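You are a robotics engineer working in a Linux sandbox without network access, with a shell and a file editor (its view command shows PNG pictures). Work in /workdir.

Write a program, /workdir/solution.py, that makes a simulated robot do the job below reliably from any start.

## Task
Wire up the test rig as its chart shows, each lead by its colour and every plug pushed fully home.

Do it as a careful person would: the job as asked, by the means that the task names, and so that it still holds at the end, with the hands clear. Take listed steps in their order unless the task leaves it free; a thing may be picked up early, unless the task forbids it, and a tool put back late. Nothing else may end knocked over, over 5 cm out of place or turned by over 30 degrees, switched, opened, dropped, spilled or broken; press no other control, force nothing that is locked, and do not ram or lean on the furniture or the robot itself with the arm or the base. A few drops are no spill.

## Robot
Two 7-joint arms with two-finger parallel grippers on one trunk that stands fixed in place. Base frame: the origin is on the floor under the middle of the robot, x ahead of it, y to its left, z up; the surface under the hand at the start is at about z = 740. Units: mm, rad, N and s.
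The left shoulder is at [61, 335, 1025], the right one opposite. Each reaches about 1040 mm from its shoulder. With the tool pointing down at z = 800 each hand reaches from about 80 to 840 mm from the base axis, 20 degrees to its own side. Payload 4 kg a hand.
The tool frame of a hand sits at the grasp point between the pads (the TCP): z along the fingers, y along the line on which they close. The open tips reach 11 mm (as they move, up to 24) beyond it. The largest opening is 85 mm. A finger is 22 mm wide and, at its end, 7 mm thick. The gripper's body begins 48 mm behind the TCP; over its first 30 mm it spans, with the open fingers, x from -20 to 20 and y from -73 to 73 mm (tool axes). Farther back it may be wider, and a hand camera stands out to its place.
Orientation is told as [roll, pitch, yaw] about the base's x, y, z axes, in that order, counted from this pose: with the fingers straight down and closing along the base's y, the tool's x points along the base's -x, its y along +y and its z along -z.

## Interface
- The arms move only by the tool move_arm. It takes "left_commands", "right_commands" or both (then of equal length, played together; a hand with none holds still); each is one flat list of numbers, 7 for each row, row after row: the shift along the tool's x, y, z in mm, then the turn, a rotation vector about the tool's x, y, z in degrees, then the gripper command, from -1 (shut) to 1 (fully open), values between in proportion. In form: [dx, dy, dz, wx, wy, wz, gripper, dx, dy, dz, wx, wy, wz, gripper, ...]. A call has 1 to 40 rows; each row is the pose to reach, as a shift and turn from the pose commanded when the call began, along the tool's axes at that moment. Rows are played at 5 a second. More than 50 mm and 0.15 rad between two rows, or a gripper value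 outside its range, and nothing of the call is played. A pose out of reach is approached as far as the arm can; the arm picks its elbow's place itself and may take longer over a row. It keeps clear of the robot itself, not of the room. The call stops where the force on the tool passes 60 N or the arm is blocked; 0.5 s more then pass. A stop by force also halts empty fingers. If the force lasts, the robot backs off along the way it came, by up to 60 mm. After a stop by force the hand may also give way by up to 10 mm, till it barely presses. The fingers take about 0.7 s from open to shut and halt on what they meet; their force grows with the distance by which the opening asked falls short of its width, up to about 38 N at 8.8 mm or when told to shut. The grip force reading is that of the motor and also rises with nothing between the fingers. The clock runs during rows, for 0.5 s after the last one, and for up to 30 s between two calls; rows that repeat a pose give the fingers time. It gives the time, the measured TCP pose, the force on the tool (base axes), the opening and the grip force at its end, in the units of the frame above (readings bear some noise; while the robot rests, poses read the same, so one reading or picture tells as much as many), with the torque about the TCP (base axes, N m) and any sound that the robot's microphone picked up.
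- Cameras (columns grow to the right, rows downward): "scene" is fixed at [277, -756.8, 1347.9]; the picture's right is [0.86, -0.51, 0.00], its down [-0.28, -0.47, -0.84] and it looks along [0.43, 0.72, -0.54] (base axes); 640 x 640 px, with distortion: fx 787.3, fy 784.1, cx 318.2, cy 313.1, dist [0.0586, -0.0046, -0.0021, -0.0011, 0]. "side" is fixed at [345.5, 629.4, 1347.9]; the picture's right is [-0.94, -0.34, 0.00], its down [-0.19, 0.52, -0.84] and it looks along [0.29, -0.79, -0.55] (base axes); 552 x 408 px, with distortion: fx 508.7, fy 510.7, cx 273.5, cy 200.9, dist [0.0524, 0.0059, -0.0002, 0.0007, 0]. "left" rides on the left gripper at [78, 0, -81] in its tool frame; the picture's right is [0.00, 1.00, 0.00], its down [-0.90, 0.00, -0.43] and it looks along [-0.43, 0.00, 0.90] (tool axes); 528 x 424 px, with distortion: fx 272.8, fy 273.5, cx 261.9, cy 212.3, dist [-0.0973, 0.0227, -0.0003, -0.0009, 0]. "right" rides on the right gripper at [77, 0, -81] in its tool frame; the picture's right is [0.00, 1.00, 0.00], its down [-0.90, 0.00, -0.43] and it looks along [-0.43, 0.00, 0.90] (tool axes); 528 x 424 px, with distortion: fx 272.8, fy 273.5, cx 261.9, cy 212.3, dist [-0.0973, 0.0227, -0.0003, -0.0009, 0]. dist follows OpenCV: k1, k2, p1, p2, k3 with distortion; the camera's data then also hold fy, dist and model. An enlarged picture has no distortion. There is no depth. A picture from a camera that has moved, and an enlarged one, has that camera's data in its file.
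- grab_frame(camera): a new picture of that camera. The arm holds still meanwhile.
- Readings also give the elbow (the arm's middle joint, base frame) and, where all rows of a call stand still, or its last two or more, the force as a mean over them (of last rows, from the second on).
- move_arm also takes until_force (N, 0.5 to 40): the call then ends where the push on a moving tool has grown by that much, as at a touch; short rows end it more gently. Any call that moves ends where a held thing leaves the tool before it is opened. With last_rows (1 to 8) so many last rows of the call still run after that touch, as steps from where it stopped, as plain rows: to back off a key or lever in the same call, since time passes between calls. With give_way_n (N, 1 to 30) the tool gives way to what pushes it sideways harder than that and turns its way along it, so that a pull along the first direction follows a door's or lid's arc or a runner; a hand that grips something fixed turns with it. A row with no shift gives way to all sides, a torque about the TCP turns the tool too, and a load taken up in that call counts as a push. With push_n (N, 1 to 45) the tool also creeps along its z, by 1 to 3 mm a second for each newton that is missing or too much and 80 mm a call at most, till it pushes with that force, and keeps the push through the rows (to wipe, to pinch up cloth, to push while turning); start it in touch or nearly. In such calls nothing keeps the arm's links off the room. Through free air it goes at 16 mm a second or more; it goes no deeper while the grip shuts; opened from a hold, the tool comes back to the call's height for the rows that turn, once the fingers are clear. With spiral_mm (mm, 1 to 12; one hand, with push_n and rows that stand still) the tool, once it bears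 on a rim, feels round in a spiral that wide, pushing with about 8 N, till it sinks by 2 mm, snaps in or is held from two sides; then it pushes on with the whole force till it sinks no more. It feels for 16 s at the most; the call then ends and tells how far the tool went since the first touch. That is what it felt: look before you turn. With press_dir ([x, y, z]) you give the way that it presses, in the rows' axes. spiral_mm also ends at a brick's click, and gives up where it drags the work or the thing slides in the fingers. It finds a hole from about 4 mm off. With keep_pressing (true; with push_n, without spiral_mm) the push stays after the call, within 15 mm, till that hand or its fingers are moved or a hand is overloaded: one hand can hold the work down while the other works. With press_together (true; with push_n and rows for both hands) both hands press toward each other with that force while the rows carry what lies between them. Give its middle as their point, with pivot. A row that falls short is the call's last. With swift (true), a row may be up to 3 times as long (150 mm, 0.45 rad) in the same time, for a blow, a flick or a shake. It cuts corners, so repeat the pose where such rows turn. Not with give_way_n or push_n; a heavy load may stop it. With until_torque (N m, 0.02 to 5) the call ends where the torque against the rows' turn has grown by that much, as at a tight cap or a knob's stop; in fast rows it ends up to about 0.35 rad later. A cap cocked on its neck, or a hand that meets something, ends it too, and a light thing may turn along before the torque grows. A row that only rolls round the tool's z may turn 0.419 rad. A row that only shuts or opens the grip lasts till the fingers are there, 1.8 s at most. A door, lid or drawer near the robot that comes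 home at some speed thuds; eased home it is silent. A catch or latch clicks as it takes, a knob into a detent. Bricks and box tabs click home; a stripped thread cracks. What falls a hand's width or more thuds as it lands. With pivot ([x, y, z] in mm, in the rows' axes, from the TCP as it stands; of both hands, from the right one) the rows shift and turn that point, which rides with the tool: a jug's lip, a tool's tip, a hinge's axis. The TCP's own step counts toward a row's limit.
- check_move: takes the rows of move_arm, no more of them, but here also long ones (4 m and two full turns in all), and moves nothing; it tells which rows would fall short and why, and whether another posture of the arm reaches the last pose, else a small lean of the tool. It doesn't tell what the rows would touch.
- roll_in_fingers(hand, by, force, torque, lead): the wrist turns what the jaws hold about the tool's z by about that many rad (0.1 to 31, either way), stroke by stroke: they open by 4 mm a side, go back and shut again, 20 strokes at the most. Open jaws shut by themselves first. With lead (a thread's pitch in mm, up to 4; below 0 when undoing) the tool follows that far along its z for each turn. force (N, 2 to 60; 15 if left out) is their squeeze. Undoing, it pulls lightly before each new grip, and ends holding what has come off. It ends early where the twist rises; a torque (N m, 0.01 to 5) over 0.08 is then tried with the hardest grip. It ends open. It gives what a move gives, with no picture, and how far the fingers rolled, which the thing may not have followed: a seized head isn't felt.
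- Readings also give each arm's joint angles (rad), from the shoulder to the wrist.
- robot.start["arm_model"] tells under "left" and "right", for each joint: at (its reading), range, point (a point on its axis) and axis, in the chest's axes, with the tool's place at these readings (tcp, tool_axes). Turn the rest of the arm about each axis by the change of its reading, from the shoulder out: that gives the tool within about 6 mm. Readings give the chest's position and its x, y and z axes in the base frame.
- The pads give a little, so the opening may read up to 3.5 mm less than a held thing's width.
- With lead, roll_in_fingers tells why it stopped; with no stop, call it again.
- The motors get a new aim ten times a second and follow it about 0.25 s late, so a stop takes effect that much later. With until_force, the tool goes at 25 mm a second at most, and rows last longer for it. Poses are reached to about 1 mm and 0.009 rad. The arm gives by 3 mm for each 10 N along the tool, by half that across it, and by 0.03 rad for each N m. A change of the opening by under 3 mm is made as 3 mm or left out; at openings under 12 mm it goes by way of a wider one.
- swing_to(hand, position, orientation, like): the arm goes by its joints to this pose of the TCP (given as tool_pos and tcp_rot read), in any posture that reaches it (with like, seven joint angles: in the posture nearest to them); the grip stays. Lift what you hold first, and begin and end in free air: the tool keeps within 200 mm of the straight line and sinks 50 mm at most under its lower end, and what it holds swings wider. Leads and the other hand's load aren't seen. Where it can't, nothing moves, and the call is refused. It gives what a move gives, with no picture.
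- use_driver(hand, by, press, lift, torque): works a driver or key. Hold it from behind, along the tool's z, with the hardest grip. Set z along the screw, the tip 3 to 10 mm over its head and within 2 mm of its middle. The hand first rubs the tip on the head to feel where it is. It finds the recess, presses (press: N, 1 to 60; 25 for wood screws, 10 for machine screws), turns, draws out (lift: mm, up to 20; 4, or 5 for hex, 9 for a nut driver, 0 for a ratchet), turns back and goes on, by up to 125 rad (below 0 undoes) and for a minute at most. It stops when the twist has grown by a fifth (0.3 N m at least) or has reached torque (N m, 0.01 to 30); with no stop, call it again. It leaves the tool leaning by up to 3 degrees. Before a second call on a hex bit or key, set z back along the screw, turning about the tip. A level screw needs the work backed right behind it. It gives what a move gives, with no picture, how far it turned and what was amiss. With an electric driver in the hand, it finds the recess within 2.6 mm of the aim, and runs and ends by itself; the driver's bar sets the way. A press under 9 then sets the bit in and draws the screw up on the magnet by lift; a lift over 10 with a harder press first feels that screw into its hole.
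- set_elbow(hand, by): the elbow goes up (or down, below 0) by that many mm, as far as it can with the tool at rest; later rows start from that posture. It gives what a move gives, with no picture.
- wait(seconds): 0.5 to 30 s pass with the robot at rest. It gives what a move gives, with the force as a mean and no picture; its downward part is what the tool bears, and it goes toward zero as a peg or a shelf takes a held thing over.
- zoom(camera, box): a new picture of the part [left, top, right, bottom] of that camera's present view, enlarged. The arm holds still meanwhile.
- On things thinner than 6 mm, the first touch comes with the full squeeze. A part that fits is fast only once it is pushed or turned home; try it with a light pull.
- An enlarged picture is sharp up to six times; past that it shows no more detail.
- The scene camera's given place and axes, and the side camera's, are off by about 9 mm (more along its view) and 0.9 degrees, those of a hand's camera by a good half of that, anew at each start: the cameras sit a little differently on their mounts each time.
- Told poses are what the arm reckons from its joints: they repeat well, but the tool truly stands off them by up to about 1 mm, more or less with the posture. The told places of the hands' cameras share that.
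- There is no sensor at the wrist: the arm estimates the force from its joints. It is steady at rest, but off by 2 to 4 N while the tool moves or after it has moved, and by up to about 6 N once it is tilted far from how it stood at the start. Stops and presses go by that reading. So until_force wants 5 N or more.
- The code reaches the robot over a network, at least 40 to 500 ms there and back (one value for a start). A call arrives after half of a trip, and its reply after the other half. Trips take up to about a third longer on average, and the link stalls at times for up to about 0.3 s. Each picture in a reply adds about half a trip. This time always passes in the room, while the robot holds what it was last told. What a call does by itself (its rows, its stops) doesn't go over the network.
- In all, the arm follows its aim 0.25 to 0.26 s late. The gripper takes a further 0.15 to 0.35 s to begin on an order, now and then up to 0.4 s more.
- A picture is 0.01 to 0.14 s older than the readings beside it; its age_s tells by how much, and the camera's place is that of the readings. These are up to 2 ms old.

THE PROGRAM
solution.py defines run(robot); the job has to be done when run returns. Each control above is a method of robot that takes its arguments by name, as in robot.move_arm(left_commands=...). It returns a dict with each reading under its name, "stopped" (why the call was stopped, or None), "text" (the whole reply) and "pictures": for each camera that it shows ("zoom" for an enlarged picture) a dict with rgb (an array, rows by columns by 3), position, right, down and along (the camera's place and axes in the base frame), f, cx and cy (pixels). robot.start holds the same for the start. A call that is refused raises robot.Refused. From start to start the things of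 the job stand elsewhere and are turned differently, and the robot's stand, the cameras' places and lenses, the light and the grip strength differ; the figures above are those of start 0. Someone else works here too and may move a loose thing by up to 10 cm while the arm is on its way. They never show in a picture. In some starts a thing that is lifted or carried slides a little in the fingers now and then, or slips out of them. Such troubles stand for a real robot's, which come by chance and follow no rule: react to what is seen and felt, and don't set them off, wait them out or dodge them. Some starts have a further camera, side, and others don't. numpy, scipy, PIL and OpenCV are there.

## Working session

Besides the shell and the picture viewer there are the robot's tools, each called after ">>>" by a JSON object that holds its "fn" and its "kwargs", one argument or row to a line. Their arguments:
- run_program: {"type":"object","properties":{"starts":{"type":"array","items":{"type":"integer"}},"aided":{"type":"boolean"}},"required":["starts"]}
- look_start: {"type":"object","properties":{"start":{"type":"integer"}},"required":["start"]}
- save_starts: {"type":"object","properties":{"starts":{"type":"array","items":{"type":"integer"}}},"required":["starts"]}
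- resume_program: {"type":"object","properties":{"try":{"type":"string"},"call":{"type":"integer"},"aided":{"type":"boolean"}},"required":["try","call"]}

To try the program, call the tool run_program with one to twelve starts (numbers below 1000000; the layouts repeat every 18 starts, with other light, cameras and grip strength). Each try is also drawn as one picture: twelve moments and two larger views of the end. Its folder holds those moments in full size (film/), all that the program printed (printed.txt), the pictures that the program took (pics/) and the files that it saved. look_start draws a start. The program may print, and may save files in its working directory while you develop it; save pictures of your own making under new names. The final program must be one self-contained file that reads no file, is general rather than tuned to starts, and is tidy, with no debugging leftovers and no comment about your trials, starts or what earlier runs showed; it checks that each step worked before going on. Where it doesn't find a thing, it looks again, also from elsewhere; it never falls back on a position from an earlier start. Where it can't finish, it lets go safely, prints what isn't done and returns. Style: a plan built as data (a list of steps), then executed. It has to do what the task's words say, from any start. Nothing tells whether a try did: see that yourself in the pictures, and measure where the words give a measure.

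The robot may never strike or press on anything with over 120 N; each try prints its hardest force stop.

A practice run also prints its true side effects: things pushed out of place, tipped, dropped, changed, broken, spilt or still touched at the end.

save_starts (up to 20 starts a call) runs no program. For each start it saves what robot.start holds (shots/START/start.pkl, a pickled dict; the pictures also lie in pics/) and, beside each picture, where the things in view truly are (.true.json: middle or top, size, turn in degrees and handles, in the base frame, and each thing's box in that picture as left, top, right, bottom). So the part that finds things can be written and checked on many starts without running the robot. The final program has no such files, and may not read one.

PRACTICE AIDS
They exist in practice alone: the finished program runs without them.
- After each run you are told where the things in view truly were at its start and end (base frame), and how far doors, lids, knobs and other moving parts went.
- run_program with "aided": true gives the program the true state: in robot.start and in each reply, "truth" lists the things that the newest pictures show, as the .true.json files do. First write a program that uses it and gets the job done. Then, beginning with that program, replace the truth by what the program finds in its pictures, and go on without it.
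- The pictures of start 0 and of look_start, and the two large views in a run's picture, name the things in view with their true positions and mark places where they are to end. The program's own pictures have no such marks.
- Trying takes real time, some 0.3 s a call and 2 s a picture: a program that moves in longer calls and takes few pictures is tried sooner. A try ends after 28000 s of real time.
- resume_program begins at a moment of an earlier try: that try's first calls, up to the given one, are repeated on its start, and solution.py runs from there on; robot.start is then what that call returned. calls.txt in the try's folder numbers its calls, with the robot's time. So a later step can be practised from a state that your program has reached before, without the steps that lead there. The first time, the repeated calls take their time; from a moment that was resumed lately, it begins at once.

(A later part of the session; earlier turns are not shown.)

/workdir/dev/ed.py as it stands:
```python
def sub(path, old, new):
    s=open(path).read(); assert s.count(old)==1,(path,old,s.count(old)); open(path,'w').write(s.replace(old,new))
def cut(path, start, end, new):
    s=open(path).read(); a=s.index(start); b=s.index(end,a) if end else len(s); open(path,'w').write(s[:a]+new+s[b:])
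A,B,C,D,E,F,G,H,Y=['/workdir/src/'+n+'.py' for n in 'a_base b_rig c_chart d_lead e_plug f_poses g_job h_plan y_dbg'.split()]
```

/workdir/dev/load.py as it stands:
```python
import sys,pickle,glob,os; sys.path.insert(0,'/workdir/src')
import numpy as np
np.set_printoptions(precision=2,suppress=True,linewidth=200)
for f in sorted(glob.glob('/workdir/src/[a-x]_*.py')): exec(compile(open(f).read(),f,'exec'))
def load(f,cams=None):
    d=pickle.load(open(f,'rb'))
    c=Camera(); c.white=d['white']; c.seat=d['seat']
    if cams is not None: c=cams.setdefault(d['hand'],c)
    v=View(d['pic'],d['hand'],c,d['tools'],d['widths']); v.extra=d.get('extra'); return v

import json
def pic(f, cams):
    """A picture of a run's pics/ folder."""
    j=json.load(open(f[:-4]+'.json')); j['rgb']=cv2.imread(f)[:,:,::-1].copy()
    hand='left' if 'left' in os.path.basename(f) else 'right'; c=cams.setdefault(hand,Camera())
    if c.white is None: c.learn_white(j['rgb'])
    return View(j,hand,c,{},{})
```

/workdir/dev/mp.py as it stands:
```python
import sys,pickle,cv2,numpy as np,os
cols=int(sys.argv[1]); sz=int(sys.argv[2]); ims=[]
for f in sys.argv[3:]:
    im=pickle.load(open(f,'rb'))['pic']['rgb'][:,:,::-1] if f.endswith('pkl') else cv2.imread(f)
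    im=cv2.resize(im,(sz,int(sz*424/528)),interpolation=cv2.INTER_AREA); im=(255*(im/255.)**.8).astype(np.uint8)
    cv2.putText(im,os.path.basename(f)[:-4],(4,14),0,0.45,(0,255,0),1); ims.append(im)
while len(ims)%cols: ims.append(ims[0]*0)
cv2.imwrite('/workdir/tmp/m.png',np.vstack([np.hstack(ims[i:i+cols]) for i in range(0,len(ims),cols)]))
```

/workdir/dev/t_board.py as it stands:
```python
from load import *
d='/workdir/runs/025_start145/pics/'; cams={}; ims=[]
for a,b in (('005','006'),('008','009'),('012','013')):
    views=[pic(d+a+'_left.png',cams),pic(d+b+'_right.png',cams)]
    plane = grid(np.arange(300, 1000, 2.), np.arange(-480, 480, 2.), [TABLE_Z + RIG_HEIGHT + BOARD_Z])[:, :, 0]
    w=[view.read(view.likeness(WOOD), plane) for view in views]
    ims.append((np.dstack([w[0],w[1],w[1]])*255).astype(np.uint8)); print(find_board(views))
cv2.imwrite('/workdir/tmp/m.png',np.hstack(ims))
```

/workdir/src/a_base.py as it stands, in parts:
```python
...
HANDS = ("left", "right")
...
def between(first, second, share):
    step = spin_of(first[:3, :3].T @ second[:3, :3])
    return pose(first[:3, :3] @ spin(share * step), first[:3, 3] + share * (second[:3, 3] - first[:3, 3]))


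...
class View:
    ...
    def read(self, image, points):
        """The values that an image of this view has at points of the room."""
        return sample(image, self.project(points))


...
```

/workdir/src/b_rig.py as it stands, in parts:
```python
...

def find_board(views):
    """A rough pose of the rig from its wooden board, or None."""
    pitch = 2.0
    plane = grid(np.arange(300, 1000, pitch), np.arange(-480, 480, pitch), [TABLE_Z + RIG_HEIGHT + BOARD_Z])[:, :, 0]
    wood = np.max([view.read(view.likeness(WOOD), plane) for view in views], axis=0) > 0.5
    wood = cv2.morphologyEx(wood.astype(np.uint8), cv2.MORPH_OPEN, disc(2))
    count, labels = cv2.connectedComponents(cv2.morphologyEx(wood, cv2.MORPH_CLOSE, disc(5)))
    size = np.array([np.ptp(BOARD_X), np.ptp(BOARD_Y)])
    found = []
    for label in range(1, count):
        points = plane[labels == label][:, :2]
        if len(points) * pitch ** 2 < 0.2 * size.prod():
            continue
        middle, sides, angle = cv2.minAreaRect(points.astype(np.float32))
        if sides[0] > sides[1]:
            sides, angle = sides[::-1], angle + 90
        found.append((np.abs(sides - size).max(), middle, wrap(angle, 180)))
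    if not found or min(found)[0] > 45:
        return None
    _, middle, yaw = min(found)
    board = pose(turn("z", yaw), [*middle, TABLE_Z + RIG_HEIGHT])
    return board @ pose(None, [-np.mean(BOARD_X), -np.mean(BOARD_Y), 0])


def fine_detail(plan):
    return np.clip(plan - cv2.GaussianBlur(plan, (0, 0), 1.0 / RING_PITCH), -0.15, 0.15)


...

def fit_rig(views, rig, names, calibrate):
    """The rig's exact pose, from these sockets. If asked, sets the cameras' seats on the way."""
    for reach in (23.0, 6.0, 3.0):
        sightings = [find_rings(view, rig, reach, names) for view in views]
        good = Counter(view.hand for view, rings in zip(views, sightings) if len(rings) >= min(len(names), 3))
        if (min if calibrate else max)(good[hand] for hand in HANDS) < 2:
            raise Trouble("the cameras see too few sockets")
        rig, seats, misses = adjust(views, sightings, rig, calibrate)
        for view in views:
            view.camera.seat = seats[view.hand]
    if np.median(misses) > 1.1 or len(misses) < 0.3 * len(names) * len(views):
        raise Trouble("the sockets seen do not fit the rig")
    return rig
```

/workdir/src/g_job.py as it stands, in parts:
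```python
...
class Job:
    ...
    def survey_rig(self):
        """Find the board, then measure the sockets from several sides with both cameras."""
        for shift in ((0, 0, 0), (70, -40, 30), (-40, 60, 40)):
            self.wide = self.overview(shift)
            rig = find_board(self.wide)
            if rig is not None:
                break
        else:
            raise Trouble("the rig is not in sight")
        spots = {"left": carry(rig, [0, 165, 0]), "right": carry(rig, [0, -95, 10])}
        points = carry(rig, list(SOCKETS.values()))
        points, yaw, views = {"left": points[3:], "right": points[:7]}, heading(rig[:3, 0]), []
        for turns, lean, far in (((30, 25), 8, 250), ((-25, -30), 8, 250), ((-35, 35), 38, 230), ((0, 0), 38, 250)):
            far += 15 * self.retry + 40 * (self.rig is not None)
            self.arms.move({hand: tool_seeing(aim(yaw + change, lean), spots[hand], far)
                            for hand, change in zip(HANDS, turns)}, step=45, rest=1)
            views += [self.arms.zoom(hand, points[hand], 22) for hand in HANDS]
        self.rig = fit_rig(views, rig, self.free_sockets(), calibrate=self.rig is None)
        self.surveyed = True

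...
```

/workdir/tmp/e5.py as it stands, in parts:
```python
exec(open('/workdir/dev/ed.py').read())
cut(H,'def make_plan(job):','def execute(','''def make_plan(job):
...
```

```bash
cd /workdir; cat > tmp/e6.py <<'E'
exec(open('/workdir/dev/ed.py').read())
sub(B,'''def find_board(views):
    """A rough pose of the rig from its wooden board, or None."""
''','''def board_outline(views):
    """A rough pose of the rig from the wood that the views show together, or None."""
''')
sub(B,'''def fine_detail(plan):''','''def find_board(views):
    """A rough pose of the rig, or None. Where the cameras disagree, it is midway between what each shows."""
    for groups in ([views], [[view] for view in views]):
        rigs = [rig for rig in map(board_outline, groups) if rig is not None]
        if rigs:
            return between(rigs[0], rigs[-1], 0.5)
    return None


def fine_detail(plan):''')
sub(B,'''def fit_rig(views, rig, names, calibrate):
    """The rig's exact pose, from these sockets. If asked, sets the cameras' seats on the way."""
    for reach in (23.0, 6.0, 3.0):''','''def fit_rig(views, rig, doubt, names, calibrate):
    """The rig's exact pose, from a rough one and these sockets. If asked, sets the cameras' seats on the way."""
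    for reach in (doubt, 6.0, 3.0):''')
sub(G,'''        for turns, lean, far in (((30, 25), 8, 250)''','''        doubt = 23.0 + 7 * self.retry
        for turns, lean, far in (((30, 25), 8, 250)''')
sub(G,"points[hand], 22) for hand in HANDS]\n        self.rig = fit_rig(views, rig, self","points[hand], doubt - 1) for hand in HANDS]\n        self.rig = fit_rig(views, rig, doubt, self")
E
python3 tmp/e6.py; cd dev; python3 t_board.py | head -3; cd ..; ls runs/025_start112/pics/*.png | wc -l; grep -n "zoom" runs/025_start112/calls.txt | awk '$2>290 && $2<420' | tr '\n' ';' | sed 's/ s zoom//g' | cut -c1-900
```

```text
[[  1.    0.    0.  727. ]
 [  0.    1.    0.  -44. ]
 [  0.    0.    1.  789.2]
112
261:261 296.7;264:264 300.2;273:273 316.5;276:276 320.5;284:284 334.0;286:286 336.5;288:288 339.3;291:291 344.9;293:293 347.3;295:295 350.1;298:298 356.0;300:300 358.6;302:302 361.4;313:313 386.2;315:315 389.6;317:317 392.4;319:319 395.6;322:322 399.3;331:331 415.4;334:334 418.3;
```

```bash
cd /workdir; python3 dev/mp.py 4 400 $(for n in 264 273 276 284 286 288 291 293 298 300 313 315; do ls runs/025_start112/pics/$n*.png; done)
```

```text
ls: cannot access 'runs/025_start112/pics/264*.png': No such file or directory
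ls: cannot access 'runs/025_start112/pics/273*.png': No such file or directory
ls: cannot access 'runs/025_start112/pics/276*.png': No such file or directory
ls: cannot access 'runs/025_start112/pics/284*.png': No such file or directory
ls: cannot access 'runs/025_start112/pics/286*.png': No such file or directory
ls: cannot access 'runs/025_start112/pics/288*.png': No such file or directory
ls: cannot access 'runs/025_start112/pics/291*.png': No such file or directory
ls: cannot access 'runs/025_start112/pics/293*.png': No such file or directory
ls: cannot access 'runs/025_start112/pics/298*.png': No such file or directory
ls: cannot access 'runs/025_start112/pics/315*.png': No such file or directory
```

View /workdir/tmp/m.png

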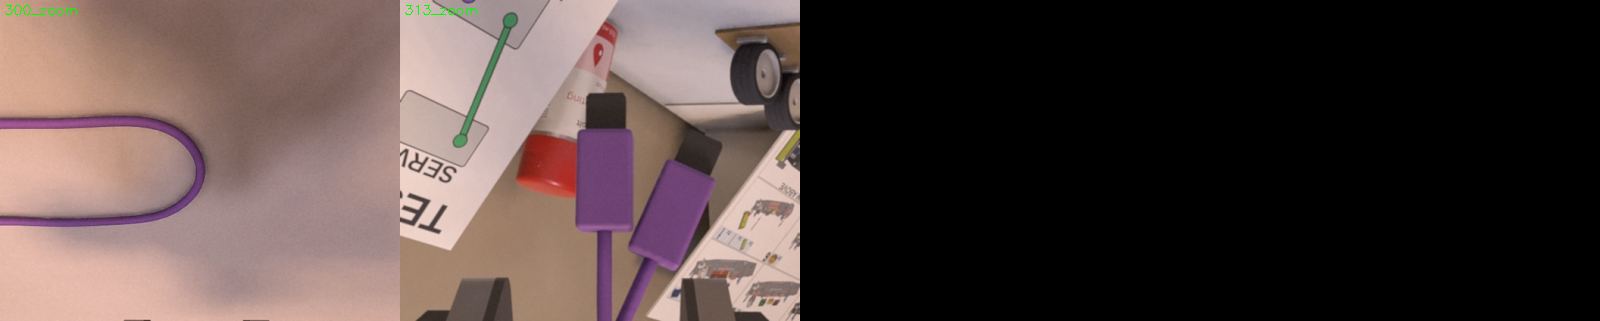

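```bash
cd /workdir && dev/build.sh && wc -l solution.py && python3 -c "import ast;ast.parse(open('solution.py').read())" && ls src && cat dev/build.sh
```

```text
1786 solution.py
a_base.py
b_rig.py
c_chart.py
d_lead.py
e_plug.py
f_poses.py
g_job.py
h_plan.py
y_dbg.py
y_fault.py
z_elbow.py
z_hull.py
z_mech.py
z_pinch.py
z_survey.py
#!/bin/sh
cd /workdir/src; cat [a-x]_*.py "$@" > ../solution.py
```

```bash
cd /workdir && sed -n 1,620p solution.py
```

```text
"""Wire up the test rig as its chart shows, with two hands and their cameras.

Units are mm, N and degrees. A pose is a 4 x 4 matrix in the base frame.
"""
from collections import Counter

import cv2
import numpy as np
from scipy.ndimage import binary_fill_holes, gaussian_filter1d
from scipy.optimize import least_squares
from scipy.sparse import coo_matrix
from scipy.sparse.csgraph import dijkstra
from scipy.spatial import cKDTree
from scipy.spatial.transform import Rotation

# --------------------------------------------------------------------------
# What the robot and the parts are like
# --------------------------------------------------------------------------

HANDS = ("left", "right")
OTHER = {"left": "right", "right": "left"}
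SIDE = {"left": 1.0, "right": -1.0}
TABLE_Z = 740.0
UP = np.array([0.0, 0.0, 1.0])

PAD_CORNER = np.array([11.0, 0.0, 24.0])  # tool frame, on the camera's side
POSTURE = (-0.4, 0.9, -1.65, 1.45, 1.0, 1.6, 2.1)  # joint angles: elbow out, fingers down
LENS = np.array([77.5, 0.0, -81.0])  # tool frame
LENS_AXES = np.array([[0, 1, 0], [-0.902, 0, -0.431], [-0.431, 0, 0.902]])
LENS_F, LENS_CENTRE, LENS_SIZE = 273.0, np.array([262.0, 212.0]), np.array([528, 424])

# Balls (x, y, z, radius) that cover a hand with its fingers nearly shut.
HAND_BALLS = np.array(
    [(0, side * y, z, radius) for side in (1, -1) for y, z, radius in
     ((8, 13, 15), (12, -8, 16), (24, -30, 22), (37, -52, 22), (47, -72, 22), (22, -90, 25))]
    + [(0, 0, -65, 25), (0, 0, -125, 42), (0, 0, -165, 42), (0, 0, -210, 42), (0, 0, -260, 48), (0, 0, -310, 55),
       (78, 0, -98, 22), (52, 0, -115, 15), (62, 28, -158, 26), (62, -28, -158, 26), (-42, 0, -107, 28)], float)
SHOULDER, WRIST = np.array([61.0, 335.0, 1025.0]), np.array([0.0, 0.0, -310.0])

# The rig's frame lies in the controller's socket B: x to the rear, y to the left.
SOCKETS = {
    "motor A": (28.1, -89.3, 29.8),
    "motor B": (0.1, -89.3, 29.8),
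    "motor C": (-27.9, -89.3, 29.8),
    "controller A": (28.0, 0.0, 0.0),
    "controller B": (0.0, 0.0, 0.0),
    "controller C": (-28.0, 0.0, 0.0),
    "controller RX": (-22.1, 54.3, 0.0),
    "receiver CH2": (-35.2, 121.6, -15.9),
    "receiver CH1": (-35.2, 151.7, -15.9),
    "servo IN": (40.0, 167.7, 14.2),
}
SLOTS = ("controller RX", "receiver CH2", "receiver CH1", "servo IN")
RIG_HEIGHT = 49.2  # of the rig's frame over the table
BOARD_Z = -39.0
BOARD_X, BOARD_Y = (-80.0, 70.0), (-135.0, 195.0)

# Hue, its spread, and the saturation from which a pixel counts.
COLOURS = {
    "blue": (224.0, 14.0, 0.38),
    "yellow": (47.0, 7.0, 0.52),
    "orange": (20.0, 6.5, 0.56),
    "green": (140.0, 26.0, 0.32),
    "purple": (266.0, 17.0, 0.32),
}
WOOD = (32.0, 7.0, 0.36)
BRASS = (31.0, 12.0, 0.42)


class Trouble(Exception):
    """A step did not do what it should."""


# --------------------------------------------------------------------------
# Geometry
# --------------------------------------------------------------------------

def pose(rotation=None, position=(0, 0, 0)):
    result = np.eye(4)
    if rotation is not None:
        result[:3, :3] = rotation
    result[:3, 3] = position
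    return result


def turn(axis, degrees):
    return Rotation.from_euler(axis, degrees, degrees=True).as_matrix()


def spin(vector):
    return Rotation.from_rotvec(vector).as_matrix()


def spin_of(rotation):
    return Rotation.from_matrix(rotation).as_rotvec()


def carry(frame, points):
    """Points given in a frame, told in the frame's parent."""
    return np.asarray(points, float) @ frame[:3, :3].T + frame[:3, 3]


def inverse(frame):
    return pose(frame[:3, :3].T, -frame[:3, :3].T @ frame[:3, 3])


def shifted(frame, shift):
    return pose(frame[:3, :3], frame[:3, 3] + shift)


def backed(tool, distance):
    return shifted(tool, -distance * tool[:3, 2])


def about(point, yaw):
    """A turn about the upright line through a point."""
    return pose(turn("z", yaw), point - turn("z", yaw) @ point)


def between(first, second, share):
    step = spin_of(first[:3, :3].T @ second[:3, :3])
    return pose(first[:3, :3] @ spin(share * step), first[:3, 3] + share * (second[:3, 3] - first[:3, 3]))


def unit(vector):
    return vector / np.linalg.norm(vector, axis=-1, keepdims=True)


def heading(vector):
    return np.degrees(np.arctan2(vector[1], vector[0]))


def wrap(angle, period=360.0):
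    return (angle + period / 2) % period - period / 2


def angle_between(first, second):
    """The turn from one pose to another."""
    return np.degrees(np.arccos(np.clip(((first[:3, :3] * second[:3, :3]).sum() - 1) / 2, -1, 1)))


def grid(*axes):
    return np.stack(np.meshgrid(*axes, indexing="ij"), -1).astype(float)


def aim(yaw, lean=0.0, roll=0.0):
    """Fingers down and turned by yaw; the wrist leans to the camera's side and rolls to the right."""
    return turn("z", yaw) @ turn("x", roll) @ turn("y", -lean) @ np.diag([-1.0, 1.0, -1.0])


def tool_at(rotation, point, offset=PAD_CORNER):
    """The tool pose that brings a point of the tool to a point of the room."""
    return pose(rotation, np.asarray(point, float) - rotation @ offset)


def tool_seeing(rotation, point, distance, angle=10.0):
    """The tool pose whose camera has a point that far off, clear of the fingers."""
    sight = np.array([-np.sin(np.radians(angle)), 0.0, np.cos(np.radians(angle))])
    return tool_at(rotation, point, LENS + distance * sight)


def hands_gap(first, second):
    """The room between two hands at these tool poses."""
    centres = carry(first, HAND_BALLS[:, :3])[:, None] - carry(second, HAND_BALLS[:, :3])
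    return (np.linalg.norm(centres, axis=-1) - HAND_BALLS[:, 3, None] - HAND_BALLS[:, 3]).min()


def strides(now, goal, step, swing):
    """How many steps of that many mm and degrees lead from poses to poses, both given by hand."""
    need = max(max(np.linalg.norm((goal[hand] - now[hand])[:3, 3]) / step, angle_between(now[hand], goal[hand]) / swing)
               for hand in goal)
    return int(np.ceil(need - 1e-3))


def passing_gap(now, goal):
    """The least room between the hands on the straight way from poses to poses."""
    return min(hands_gap(*(between(now[hand], goal[hand], share) for hand in HANDS))
               for share in np.linspace(0, 1, strides(now, goal, 20.0, 5.0) + 1))


def detours(now, goal):
    """Poses at which the hands may pause to get past each other, the plainest first."""
    for apart in (0, 20, 40, 65):
        for shares in ((0.5, 0.5), (0, 1), (1, 0), (0, 0.5), (0.5, 0), (0, 0), (1, 1)):
            left, right = (between(now[hand], goal[hand], share) for hand, share in zip(HANDS, shares))
            away = apart * unit((carry(left, [0, 0, -100]) - carry(right, [0, 0, -100])) * [1, 1, 0])
            yield {"left": shifted(left, away), "right": shifted(right, -away)}


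def shoulder(hand):
    return SHOULDER * [1, SIDE[hand], 1]


def stretch(hand, tool):
    """How far the wrist is from the shoulder."""
    return np.linalg.norm(carry(tool, WRIST) - shoulder(hand))


def eased(hand, tool, least=275.0):
    """A pose, set more upright if that is needed to keep the wrist so far from the shoulder."""
    axis = unit(np.cross(UP, tool[:3, 2]) + 1e-9)
    trials = (pose(spin(axis * angle) @ tool[:3, :3], tool[:3, 3]) for angle in np.radians(np.arange(0, 41, 2)))
    return next((trial for trial in trials if stretch(hand, trial) >= least), tool)


# --------------------------------------------------------------------------
# Pictures
# --------------------------------------------------------------------------

class Camera:
    """What has been learnt of a hand's camera: its seat and its white."""

    def __init__(self):
        self.seat = np.eye(4)
        self.white = None

    def learn_white(self, rgb):
        pixels = rgb.reshape(-1, 3).astype(np.float32)
        top, low = pixels.max(1), pixels.min(1)
        pale = (top > np.percentile(top, 55)) & (low > 0.62 * top)
        self.white = np.median(pixels[pale if pale.any() else top > 0], axis=0)


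class View:
    """A picture with its geometry, and the tools as they stood."""

    def __init__(self, picture, hand, camera, tools, widths):
        self.hand, self.camera, self.tools, self.widths = hand, camera, tools, widths
        self.rgb = picture["rgb"]
        self.size = np.array(self.rgb.shape[1::-1])
        self.told = pose(np.array([picture[k] for k in ("right", "down", "along")]).T, picture["position"])
        self.focal = np.array([picture["f"], picture.get("fy", picture["f"])], float)
        self.centre = np.array([picture["cx"], picture["cy"]], float)
        self.dist = np.array(picture.get("dist", np.zeros(5)), float)
        self.cache = {}

    @property
    def frame(self):
        return self.told @ self.camera.seat

    @property
    def eye(self):
        return self.frame[:3, 3]

    def project(self, points, seat=None):
        frame = self.frame if seat is None else self.told @ seat
        local = (np.asarray(points, float) - frame[:3, 3]) @ frame[:3, :3]
        flat = local[..., :2] / np.maximum(local[..., 2:], 1e-3)
        if self.dist.any():
            square = np.minimum((flat ** 2).sum(-1, keepdims=True), 2.5)
            flat = flat * (1 + self.dist[0] * square + self.dist[1] * square ** 2)
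        return self.centre + self.focal * flat

    def scale(self, point):
        """Pixels for a millimetre at a point."""
        return self.focal[0] / max((point - self.eye) @ self.frame[:3, 2], 1.0)

    def holds(self, pixels, margin=0):
        return ((pixels >= margin) & (pixels <= self.size - 1 - margin)).all(-1)

    def hsv(self):
        if "hsv" not in self.cache:
            smooth = cv2.GaussianBlur(self.rgb.astype(np.float32), (0, 0), 1.0 if self.focal[0] > 600 else 0.6)
            self.cache["hsv"] = cv2.cvtColor((smooth + 1) / self.camera.white, cv2.COLOR_RGB2HSV)
        return self.cache["hsv"]

    def tone(self):
        """The colours on a scale where dark and light edges count about alike."""
        if "tone" not in self.cache:
            smooth = cv2.GaussianBlur(self.rgb.astype(np.float32), (0, 0), 0.9)
            self.cache["tone"] = np.sqrt((smooth + 6) / self.camera.white)
        return self.cache["tone"]

    def likeness(self, colour):
        """For each pixel, from 0 to 1, how well it fits a colour."""
        if colour not in self.cache:
            hue, spread, least = colour
            h, s, v = cv2.split(self.hsv())
            near = np.exp(-0.5 * (wrap(h - hue) / spread / 1.25) ** 4)
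            self.cache[colour] = (near * ramp(s, least, 0.1) * ramp(v, 0.07, 0.04)).astype(np.float32)
        return self.cache[colour]

    def read(self, image, points):
        """The values that an image of this view has at points of the room."""
        return sample(image, self.project(points))


def ramp(values, middle, half):
    return np.clip((values - middle + half) / (2 * half), 0.0, 1.0)


def sample(image, pixels):
    """Bilinear values at pixels of any shape; zero outside the image."""
    flat = np.clip(pixels.reshape(-1, 2), -9, 9999).astype(np.float32)
    count = len(flat)
    flat = np.vstack([flat, np.zeros((-count % 1024, 2), np.float32)]).reshape(-1, 1024, 2)
    values = cv2.remap(image, flat, None, cv2.INTER_LINEAR, borderMode=cv2.BORDER_CONSTANT)
    return values.reshape(-1, *image.shape[2:])[:count].reshape(pixels.shape[:-1] + image.shape[2:])


def disc(radius):
    size = 2 * int(round(radius)) + 1
    return cv2.getStructuringElement(cv2.MORPH_ELLIPSE, (size, size))


# --------------------------------------------------------------------------
# The arms
# --------------------------------------------------------------------------

class Arms:
    """Moves both hands by poses, and keeps their latest readings."""

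    def __init__(self, robot):
        self.robot = robot
        self.readings = dict(robot.start)
        self.cameras = {hand: Camera() for hand in HANDS}
        self.commanded = {hand: self.tool(hand) for hand in HANDS}
        self.opening = {hand: min(85.0, self.width(hand)) for hand in HANDS}
        self.heard = ""

    def tool(self, hand):
        angles = Rotation.from_euler("xyz", self.readings[hand + "_tcp_rot"]).as_matrix()
        return pose(angles @ aim(0), self.readings[hand + "_tool_pos"])

    def width(self, hand):
        return float(self.readings[hand + "_grip_width"])

    def force(self, hand):
        return np.array(self.readings[hand + "_ft_force"], float)

    def note(self, reply):
        self.readings.update(reply)
        self.heard += " ".join(line for line in reply.get("text", "").splitlines() if "heard" in line)
        return reply

    def rows(self, hand, poses):
        back, numbers = inverse(self.commanded[hand]), []
        for target in poses:
            step = back @ target
            numbers += [*step[:3, 3], *np.degrees(spin_of(step[:3, :3])), self.opening[hand] / 42.5 - 1]
        return [float(number) for number in numbers]

    def play(self, tracks, **options):
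        """One call: a list of poses for each hand. Returns why it stopped."""
        commands = {hand + "_commands": self.rows(hand, track) for hand, track in tracks.items()}
        reply = self.note(self.robot.move_arm(**commands, **options))
        for hand, track in tracks.items():
            self.commanded[hand] = self.tool(hand) if reply["stopped"] else track[-1]
        return reply["stopped"]

    def tracks(self, waypoints, step):
        hands = [hand for hand in HANDS if any(hand in waypoint for waypoint in waypoints)]
        now = {hand: self.commanded[hand] for hand in hands}
        tracks = {hand: [] for hand in hands}
        for waypoint in waypoints:
            goal = {**now, **waypoint}
            count = strides(now, goal, step, 7.5) or int(waypoint is waypoints[-1])
            for hand in hands:
                tracks[hand] += [between(now[hand], goal[hand], (k + 1) / count) for k in range(count)]
            now = goal
        return tracks

    def route(self, waypoints):
        """The waypoints, with a detour wherever the hands would touch."""
        now, route = self.commanded, []
        for waypoint in waypoints:
            waypoint = {hand: eased(hand, tool) for hand, tool in waypoint.items()}
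            goal = {**now, **waypoint}
            least = min(hands_gap(*now.values()) - 2.0, hands_gap(*goal.values()) - 2.0, 4.0)
            if hands_gap(*goal.values()) < min(hands_gap(*now.values()) - 3.0, 0.0):
                raise Trouble("the hands would touch")
            if passing_gap(now, goal) < least:
                pause = next((pause for pause in detours(now, goal)
                              if passing_gap(now, pause) > least and passing_gap(pause, goal) > least), None)
                if pause is None:
                    raise Trouble("the hands can't get past each other")
                route, waypoint = route + [pause], goal
            now, route = goal, route + [waypoint]
        return route

    def move(self, *waypoints, step=40.0, rest=0):
        """Go through waypoints, each a dict of poses by hand, in free air."""
        tracks = {hand: track + track[-1:] * rest for hand, track in self.tracks(self.route(waypoints), step).items()}
        for hand in tracks:
            self.spread_elbow(hand)
        for first in range(0, len(next(iter(tracks.values()))), 40):
            stopped = self.play({hand: track[first:first + 40] for hand, track in tracks.items()})
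            if not stopped and max(map(self.lag, tracks)) > 5.0:
                stopped = self.play({hand: [self.commanded[hand]] * 2 for hand in tracks})
            short = [hand for hand in tracks if self.lag(hand) > 5.0]
            for hand in tracks:
                if (rest or short) and np.linalg.norm(self.force(hand)) < 12.0:
                    self.commanded[hand] = self.tool(hand)
            if stopped or short:
                raise Trouble(stopped or "the %s hand fell short of its aim" % short[0])

    def reaches(self, hand, *poses):
        reply = self.robot.check_move(**{hand + "_commands": self.rows(hand, poses)})
        return "would fall short" not in reply["text"]

    def swing(self, hand, target):
        """Go to a pose by the joints, into the posture that the work is done in."""
        angles = Rotation.from_matrix(target[:3, :3] @ aim(0).T).as_euler("xyz")
        self.note(self.robot.swing_to(hand=hand, position=target[:3, 3].tolist(), orientation=angles.tolist(),
                                      like=list(POSTURE)))
        self.commanded[hand] = self.tool(hand)

    def joints(self, hand):
        return np.array(self.readings[hand + "_joint angles"])

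    def in_posture(self, hand):
        return (np.abs(self.joints(hand) - POSTURE) < 1.5).all()

    def spread_elbow(self, hand):
        """Keep the elbow out to the side, where neither wrist nor shoulder flips over or runs to its end."""
        tool, elbow = self.tool(hand), np.array(self.readings[hand + "_elbow"]) - shoulder(hand)
        axis = unit(carry(tool, WRIST) - shoulder(hand))
        spoke = elbow - axis * (elbow @ axis)
        best = np.linalg.norm(spoke) * unit(UP - axis * axis[2])[2] * np.cos(np.radians(72))
        drop = min(spoke[2] - best, 280 * (1.85 - self.joints(hand)[5]))
        if drop > 55 and tool[2, 3] > TABLE_Z + 160 and self.in_posture(hand):
            self.note(self.robot.set_elbow(hand=hand, by=-float(drop)))

    def lag(self, hand):
        gap = inverse(self.commanded[hand]) @ self.tool(hand)
        return max(np.linalg.norm(gap[:3, 3]), 100 * np.linalg.norm(spin_of(gap[:3, :3])))

    def grip(self, hand, opening):
        self.opening[hand] = opening
        self.play({hand: [self.commanded[hand]] * 3})
        return self.width(hand)

    def view(self, hand, picture):
        camera = self.cameras[hand]
        if camera.white is None:
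            camera.learn_white(picture["rgb"])
        return View(picture, hand, camera, {h: self.tool(h) for h in HANDS}, {h: self.width(h) for h in HANDS})

    def look(self, hand):
        return self.view(hand, self.note(self.robot.grab_frame(camera=hand))["pictures"][hand])

    def zoom(self, hand, points, margin):
        """An enlarged picture that holds these points with a margin in mm."""
        lens = self.tool(hand) @ pose(LENS_AXES.T, LENS) @ self.cameras[hand].seat
        local = carry(inverse(lens), np.atleast_2d(points))
        depth = np.maximum(local[:, 2:], 30.0)
        pixels, pad = LENS_CENTRE + LENS_F * local[:, :2] / depth, LENS_F * margin / depth
        low, high = (pixels - pad).min(0), (pixels + pad).max(0)
        half = LENS_SIZE / 2 * np.clip(((high - low) / LENS_SIZE).max(), 1 / 6, 1.0)
        middle = np.clip((low + high) / 2, half, LENS_SIZE - half)
        box = [int(round(value)) for value in (*(middle - half), *(middle + half))]
        return self.view(hand, self.note(self.robot.zoom(camera=hand, box=box))["pictures"]["zoom"])


# --------------------------------------------------------------------------
# Finding the rig
# --------------------------------------------------------------------------

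RING_PITCH = 0.2  # mm for a pixel of a socket's plan view


def board_outline(views):
    """A rough pose of the rig from the wood that the views show together, or None."""
    pitch = 2.0
    plane = grid(np.arange(300, 1000, pitch), np.arange(-480, 480, pitch), [TABLE_Z + RIG_HEIGHT + BOARD_Z])[:, :, 0]
    wood = np.max([view.read(view.likeness(WOOD), plane) for view in views], axis=0) > 0.5
    wood = cv2.morphologyEx(wood.astype(np.uint8), cv2.MORPH_OPEN, disc(2))
    count, labels = cv2.connectedComponents(cv2.morphologyEx(wood, cv2.MORPH_CLOSE, disc(5)))
    size = np.array([np.ptp(BOARD_X), np.ptp(BOARD_Y)])
    found = []
    for label in range(1, count):
        points = plane[labels == label][:, :2]
        if len(points) * pitch ** 2 < 0.2 * size.prod():
            continue
        middle, sides, angle = cv2.minAreaRect(points.astype(np.float32))
        if sides[0] > sides[1]:
            sides, angle = sides[::-1], angle + 90
        found.append((np.abs(sides - size).max(), middle, wrap(angle, 180)))
    if not found or min(found)[0] > 45:
        return None
    _, middle, yaw = min(found)
    board = pose(turn("z", yaw), [*middle, TABLE_Z + RIG_HEIGHT])
    return board @ pose(None, [-np.mean(BOARD_X), -np.mean(BOARD_Y), 0])


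def find_board(views):
    """A rough pose of the rig, or None. Where the cameras disagree, it is midway between what each shows."""
    for groups in ([views], [[view] for view in views]):
        rigs = [rig for rig in map(board_outline, groups) if rig is not None]
        if rigs:
            return between(rigs[0], rigs[-1], 0.5)
    return None


def fine_detail(plan):
    return np.clip(plan - cv2.GaussianBlur(plan, (0, 0), 1.0 / RING_PITCH), -0.15, 0.15)


def ring_template(slot, inside):
    x, y = np.moveaxis(grid(*[np.arange(-40, 41) * RING_PITCH] * 2), -1, 0)
    outside = np.maximum(np.abs(x) - 2.3, np.abs(y) - 5.0) if slot else np.hypot(x, y) - 3.4
    rim = np.exp(-0.5 * (outside / 0.4) ** 2)
    template = fine_detail(0.5 * (rim + inside * (1 - rim) * (outside < 0)).astype(np.float32))
    return template[22:-22, 8:-8] if slot else template[16:-16, 16:-16]


def ring_match(view, rig, name, shifts):
    """How well a socket's light rim fits at each shift of a grid. Seen from low down, its inside gleams."""
    templates = [ring_template(name in SLOTS, inside) for inside in (0.0, 0.7)]
    spans = [(np.arange(n + len(shifts) - 1) - (n + len(shifts) - 2) / 2) * RING_PITCH for n in templates[0].shape]
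    plane = carry(rig, grid(*spans, [0])[:, :, 0] + SOCKETS[name])
    patch = fine_detail(np.log(view.read(view.hsv()[..., 2], plane) + 0.03))
    return np.max([cv2.matchTemplate(patch, template, cv2.TM_CCOEFF_NORMED) for template in templates], axis=0)


def peak(scores):
    """The place of the greatest score, in fractions of a cell."""
    cell = np.array(np.unravel_index(scores.argmax(), scores.shape))
    weights = np.maximum(scores - 0.9 * scores.max(), 0)
    cells = grid(*[np.arange(n) for n in scores.shape])
    weights = weights * (np.linalg.norm(cells - cell, axis=-1) < 6)
    return (cells * weights[..., None]).sum((0, 1)) / weights.sum() if weights.any() else cell


def find_rings(view, rig, reach, names=SOCKETS, least=0.68):
    """The pixels of the sockets' middles, by name; they are sought within reach across the line of sight."""
    names = [name for name in names if view.holds(view.project(carry(rig, SOCKETS[name])), 12)]
    if not names:
        return {}
    sight = unit(carry(inverse(rig), view.eye) - np.mean([SOCKETS[name] for name in names], axis=0))
    half = round(min(reach / sight[2], reach + 8) / RING_PITCH)
    shifts = grid(*[np.arange(-half, half + 1) * RING_PITCH] * 2, [0])[:, :, 0]
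    allowed = np.linalg.norm(np.cross(shifts, sight), axis=-1) < reach
    matches = {name: np.maximum(ring_match(view, rig, name, shifts), 0) * allowed for name in names}
    together = sum(cv2.dilate(match ** 2, disc(2.0 / RING_PITCH)) for match in matches.values())
    common = shifts[np.unravel_index(cv2.blur(together, (9, 9)).argmax(), together.shape)]
    near = np.linalg.norm(shifts - common, axis=-1) < 4.0
    return {name: view.project(carry(rig, SOCKETS[name] + np.r_[(peak(match * near) - half) * RING_PITCH, 0]))
            for name, match in matches.items() if (match * near).max() > least}


def adjust(views, sightings, rig, calibrate):
    """Fit the rig's pose, and if asked both cameras' seats, to the sockets seen.

    Returns the rig, the seats and each sighting's miss in mm.
    """
    def unpack(x):
        seats = {hand: pose(spin(x[6 * k + 3:6 * k + 6] / 100), x[6 * k:6 * k + 3]) for k, hand in enumerate(HANDS)}
        return rig @ pose(turn("z", x[15]), x[12:15]), seats if calibrate else {v.hand: v.camera.seat for v in views}

    def misses(x):
        moved, seats = unpack(x)
        parts = []
        for view, rings in zip(views, sightings):
            if rings:
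                points = carry(moved, [SOCKETS[name] for name in rings])
                parts.append((view.project(points, seats[view.hand]) - list(rings.values())) / view.scale(points[0]))
        return np.vstack(parts)

    spread = np.array([5, 5, 5, 0.8, 0.8, 0.8] * 2 + [50, 50, 5, 20])
    x = np.zeros(16)
    for tolerance in (3.0, 0.3):
        x = least_squares(lambda x: np.r_[misses(x).ravel() / tolerance, x / spread], x, loss="soft_l1").x
    return (*unpack(x), np.linalg.norm(misses(x), axis=1))


def fit_rig(views, rig, doubt, names, calibrate):
    """The rig's exact pose, from a rough one and these sockets. If asked, sets the cameras' seats on the way."""
    for reach in (doubt, 6.0, 3.0):
        sightings = [find_rings(view, rig, reach, names) for view in views]
        good = Counter(view.hand for view, rings in zip(views, sightings) if len(rings) >= min(len(names), 3))
        if (min if calibrate else max)(good[hand] for hand in HANDS) < 2:
            raise Trouble("the cameras see too few sockets")
        rig, seats, misses = adjust(views, sightings, rig, calibrate)
        for view in views:
            view.camera.seat = seats[view.hand]
    if np.median(misses) > 1.1 or len(misses) < 0.3 * len(names) * len(views):
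        raise Trouble("the sockets seen do not fit the rig")
    return rig


# --------------------------------------------------------------------------
# Reading the chart
# --------------------------------------------------------------------------

# Places on the chart's face: to the left from its middle, and up from its foot.
CHART_DOTS = {
    "motor A": (-131, 210), "motor B": (-131, 178), "motor C": (-131, 146),
    "controller A": (-29, 210), "controller B": (-29, 178), "controller C": (-29, 146),
    "controller RX": (34, 153), "receiver CH2": (111, 139), "receiver CH1": (145, 139),
    "servo IN": (162, 224),
}
CHART_KEYS = [(180, 66), (181, 45), (181, 24), (-14, 66), (-14, 45)]
CHART_CORNERS = [(-210, 0), (210, 0), (210, 300), (-210, 300)]
CHART_SLOPE = np.radians(62)


def on_chart(places):
    """Places of the face in the chart's frame, which lies mid-way along its foot."""
    left, up = np.moveaxis(np.array(places, float), -1, 0)
    return np.stack([up * np.cos(CHART_SLOPE), left, up * np.sin(CHART_SLOPE)], -1)


def ink(view):
    """Small coloured marks, without the broad coloured areas."""
    colourful = np.minimum(view.hsv()[..., 1], 0.6) * ramp(view.hsv()[..., 2], 0.3, 0.1)
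    size = view.focal[0] / 400
    return cv2.GaussianBlur(cv2.morphologyEx(colourful, cv2.MORPH_TOPHAT, disc(14 * size)), (0, 0), 2 * size)


def find_chart(views, rig):
    marks = on_chart(list(CHART_DOTS.values()) + CHART_KEYS)
    inks = [ink(view) for view in views]
    middle, yaw = carry(rig, [180, 20, -RIG_HEIGHT]), heading(rig[:3, 0])
    for reach, step, swing, notch in ((240, 5, 30, 2), (10, 1, 3, 0.5)):
        feet = middle + grid(np.arange(-reach / 2, reach / 2 + 1, step), np.arange(-reach, reach + 1, step), [0])
        feet, trials = feet.reshape(-1, 3), []
        for angle in yaw + np.arange(-swing, swing + notch, notch):
            points = feet[:, None] + marks @ turn("z", angle).T
            scores = np.sqrt(sum(view.read(image, points) for view, image in zip(views, inks))).sum(1)
```

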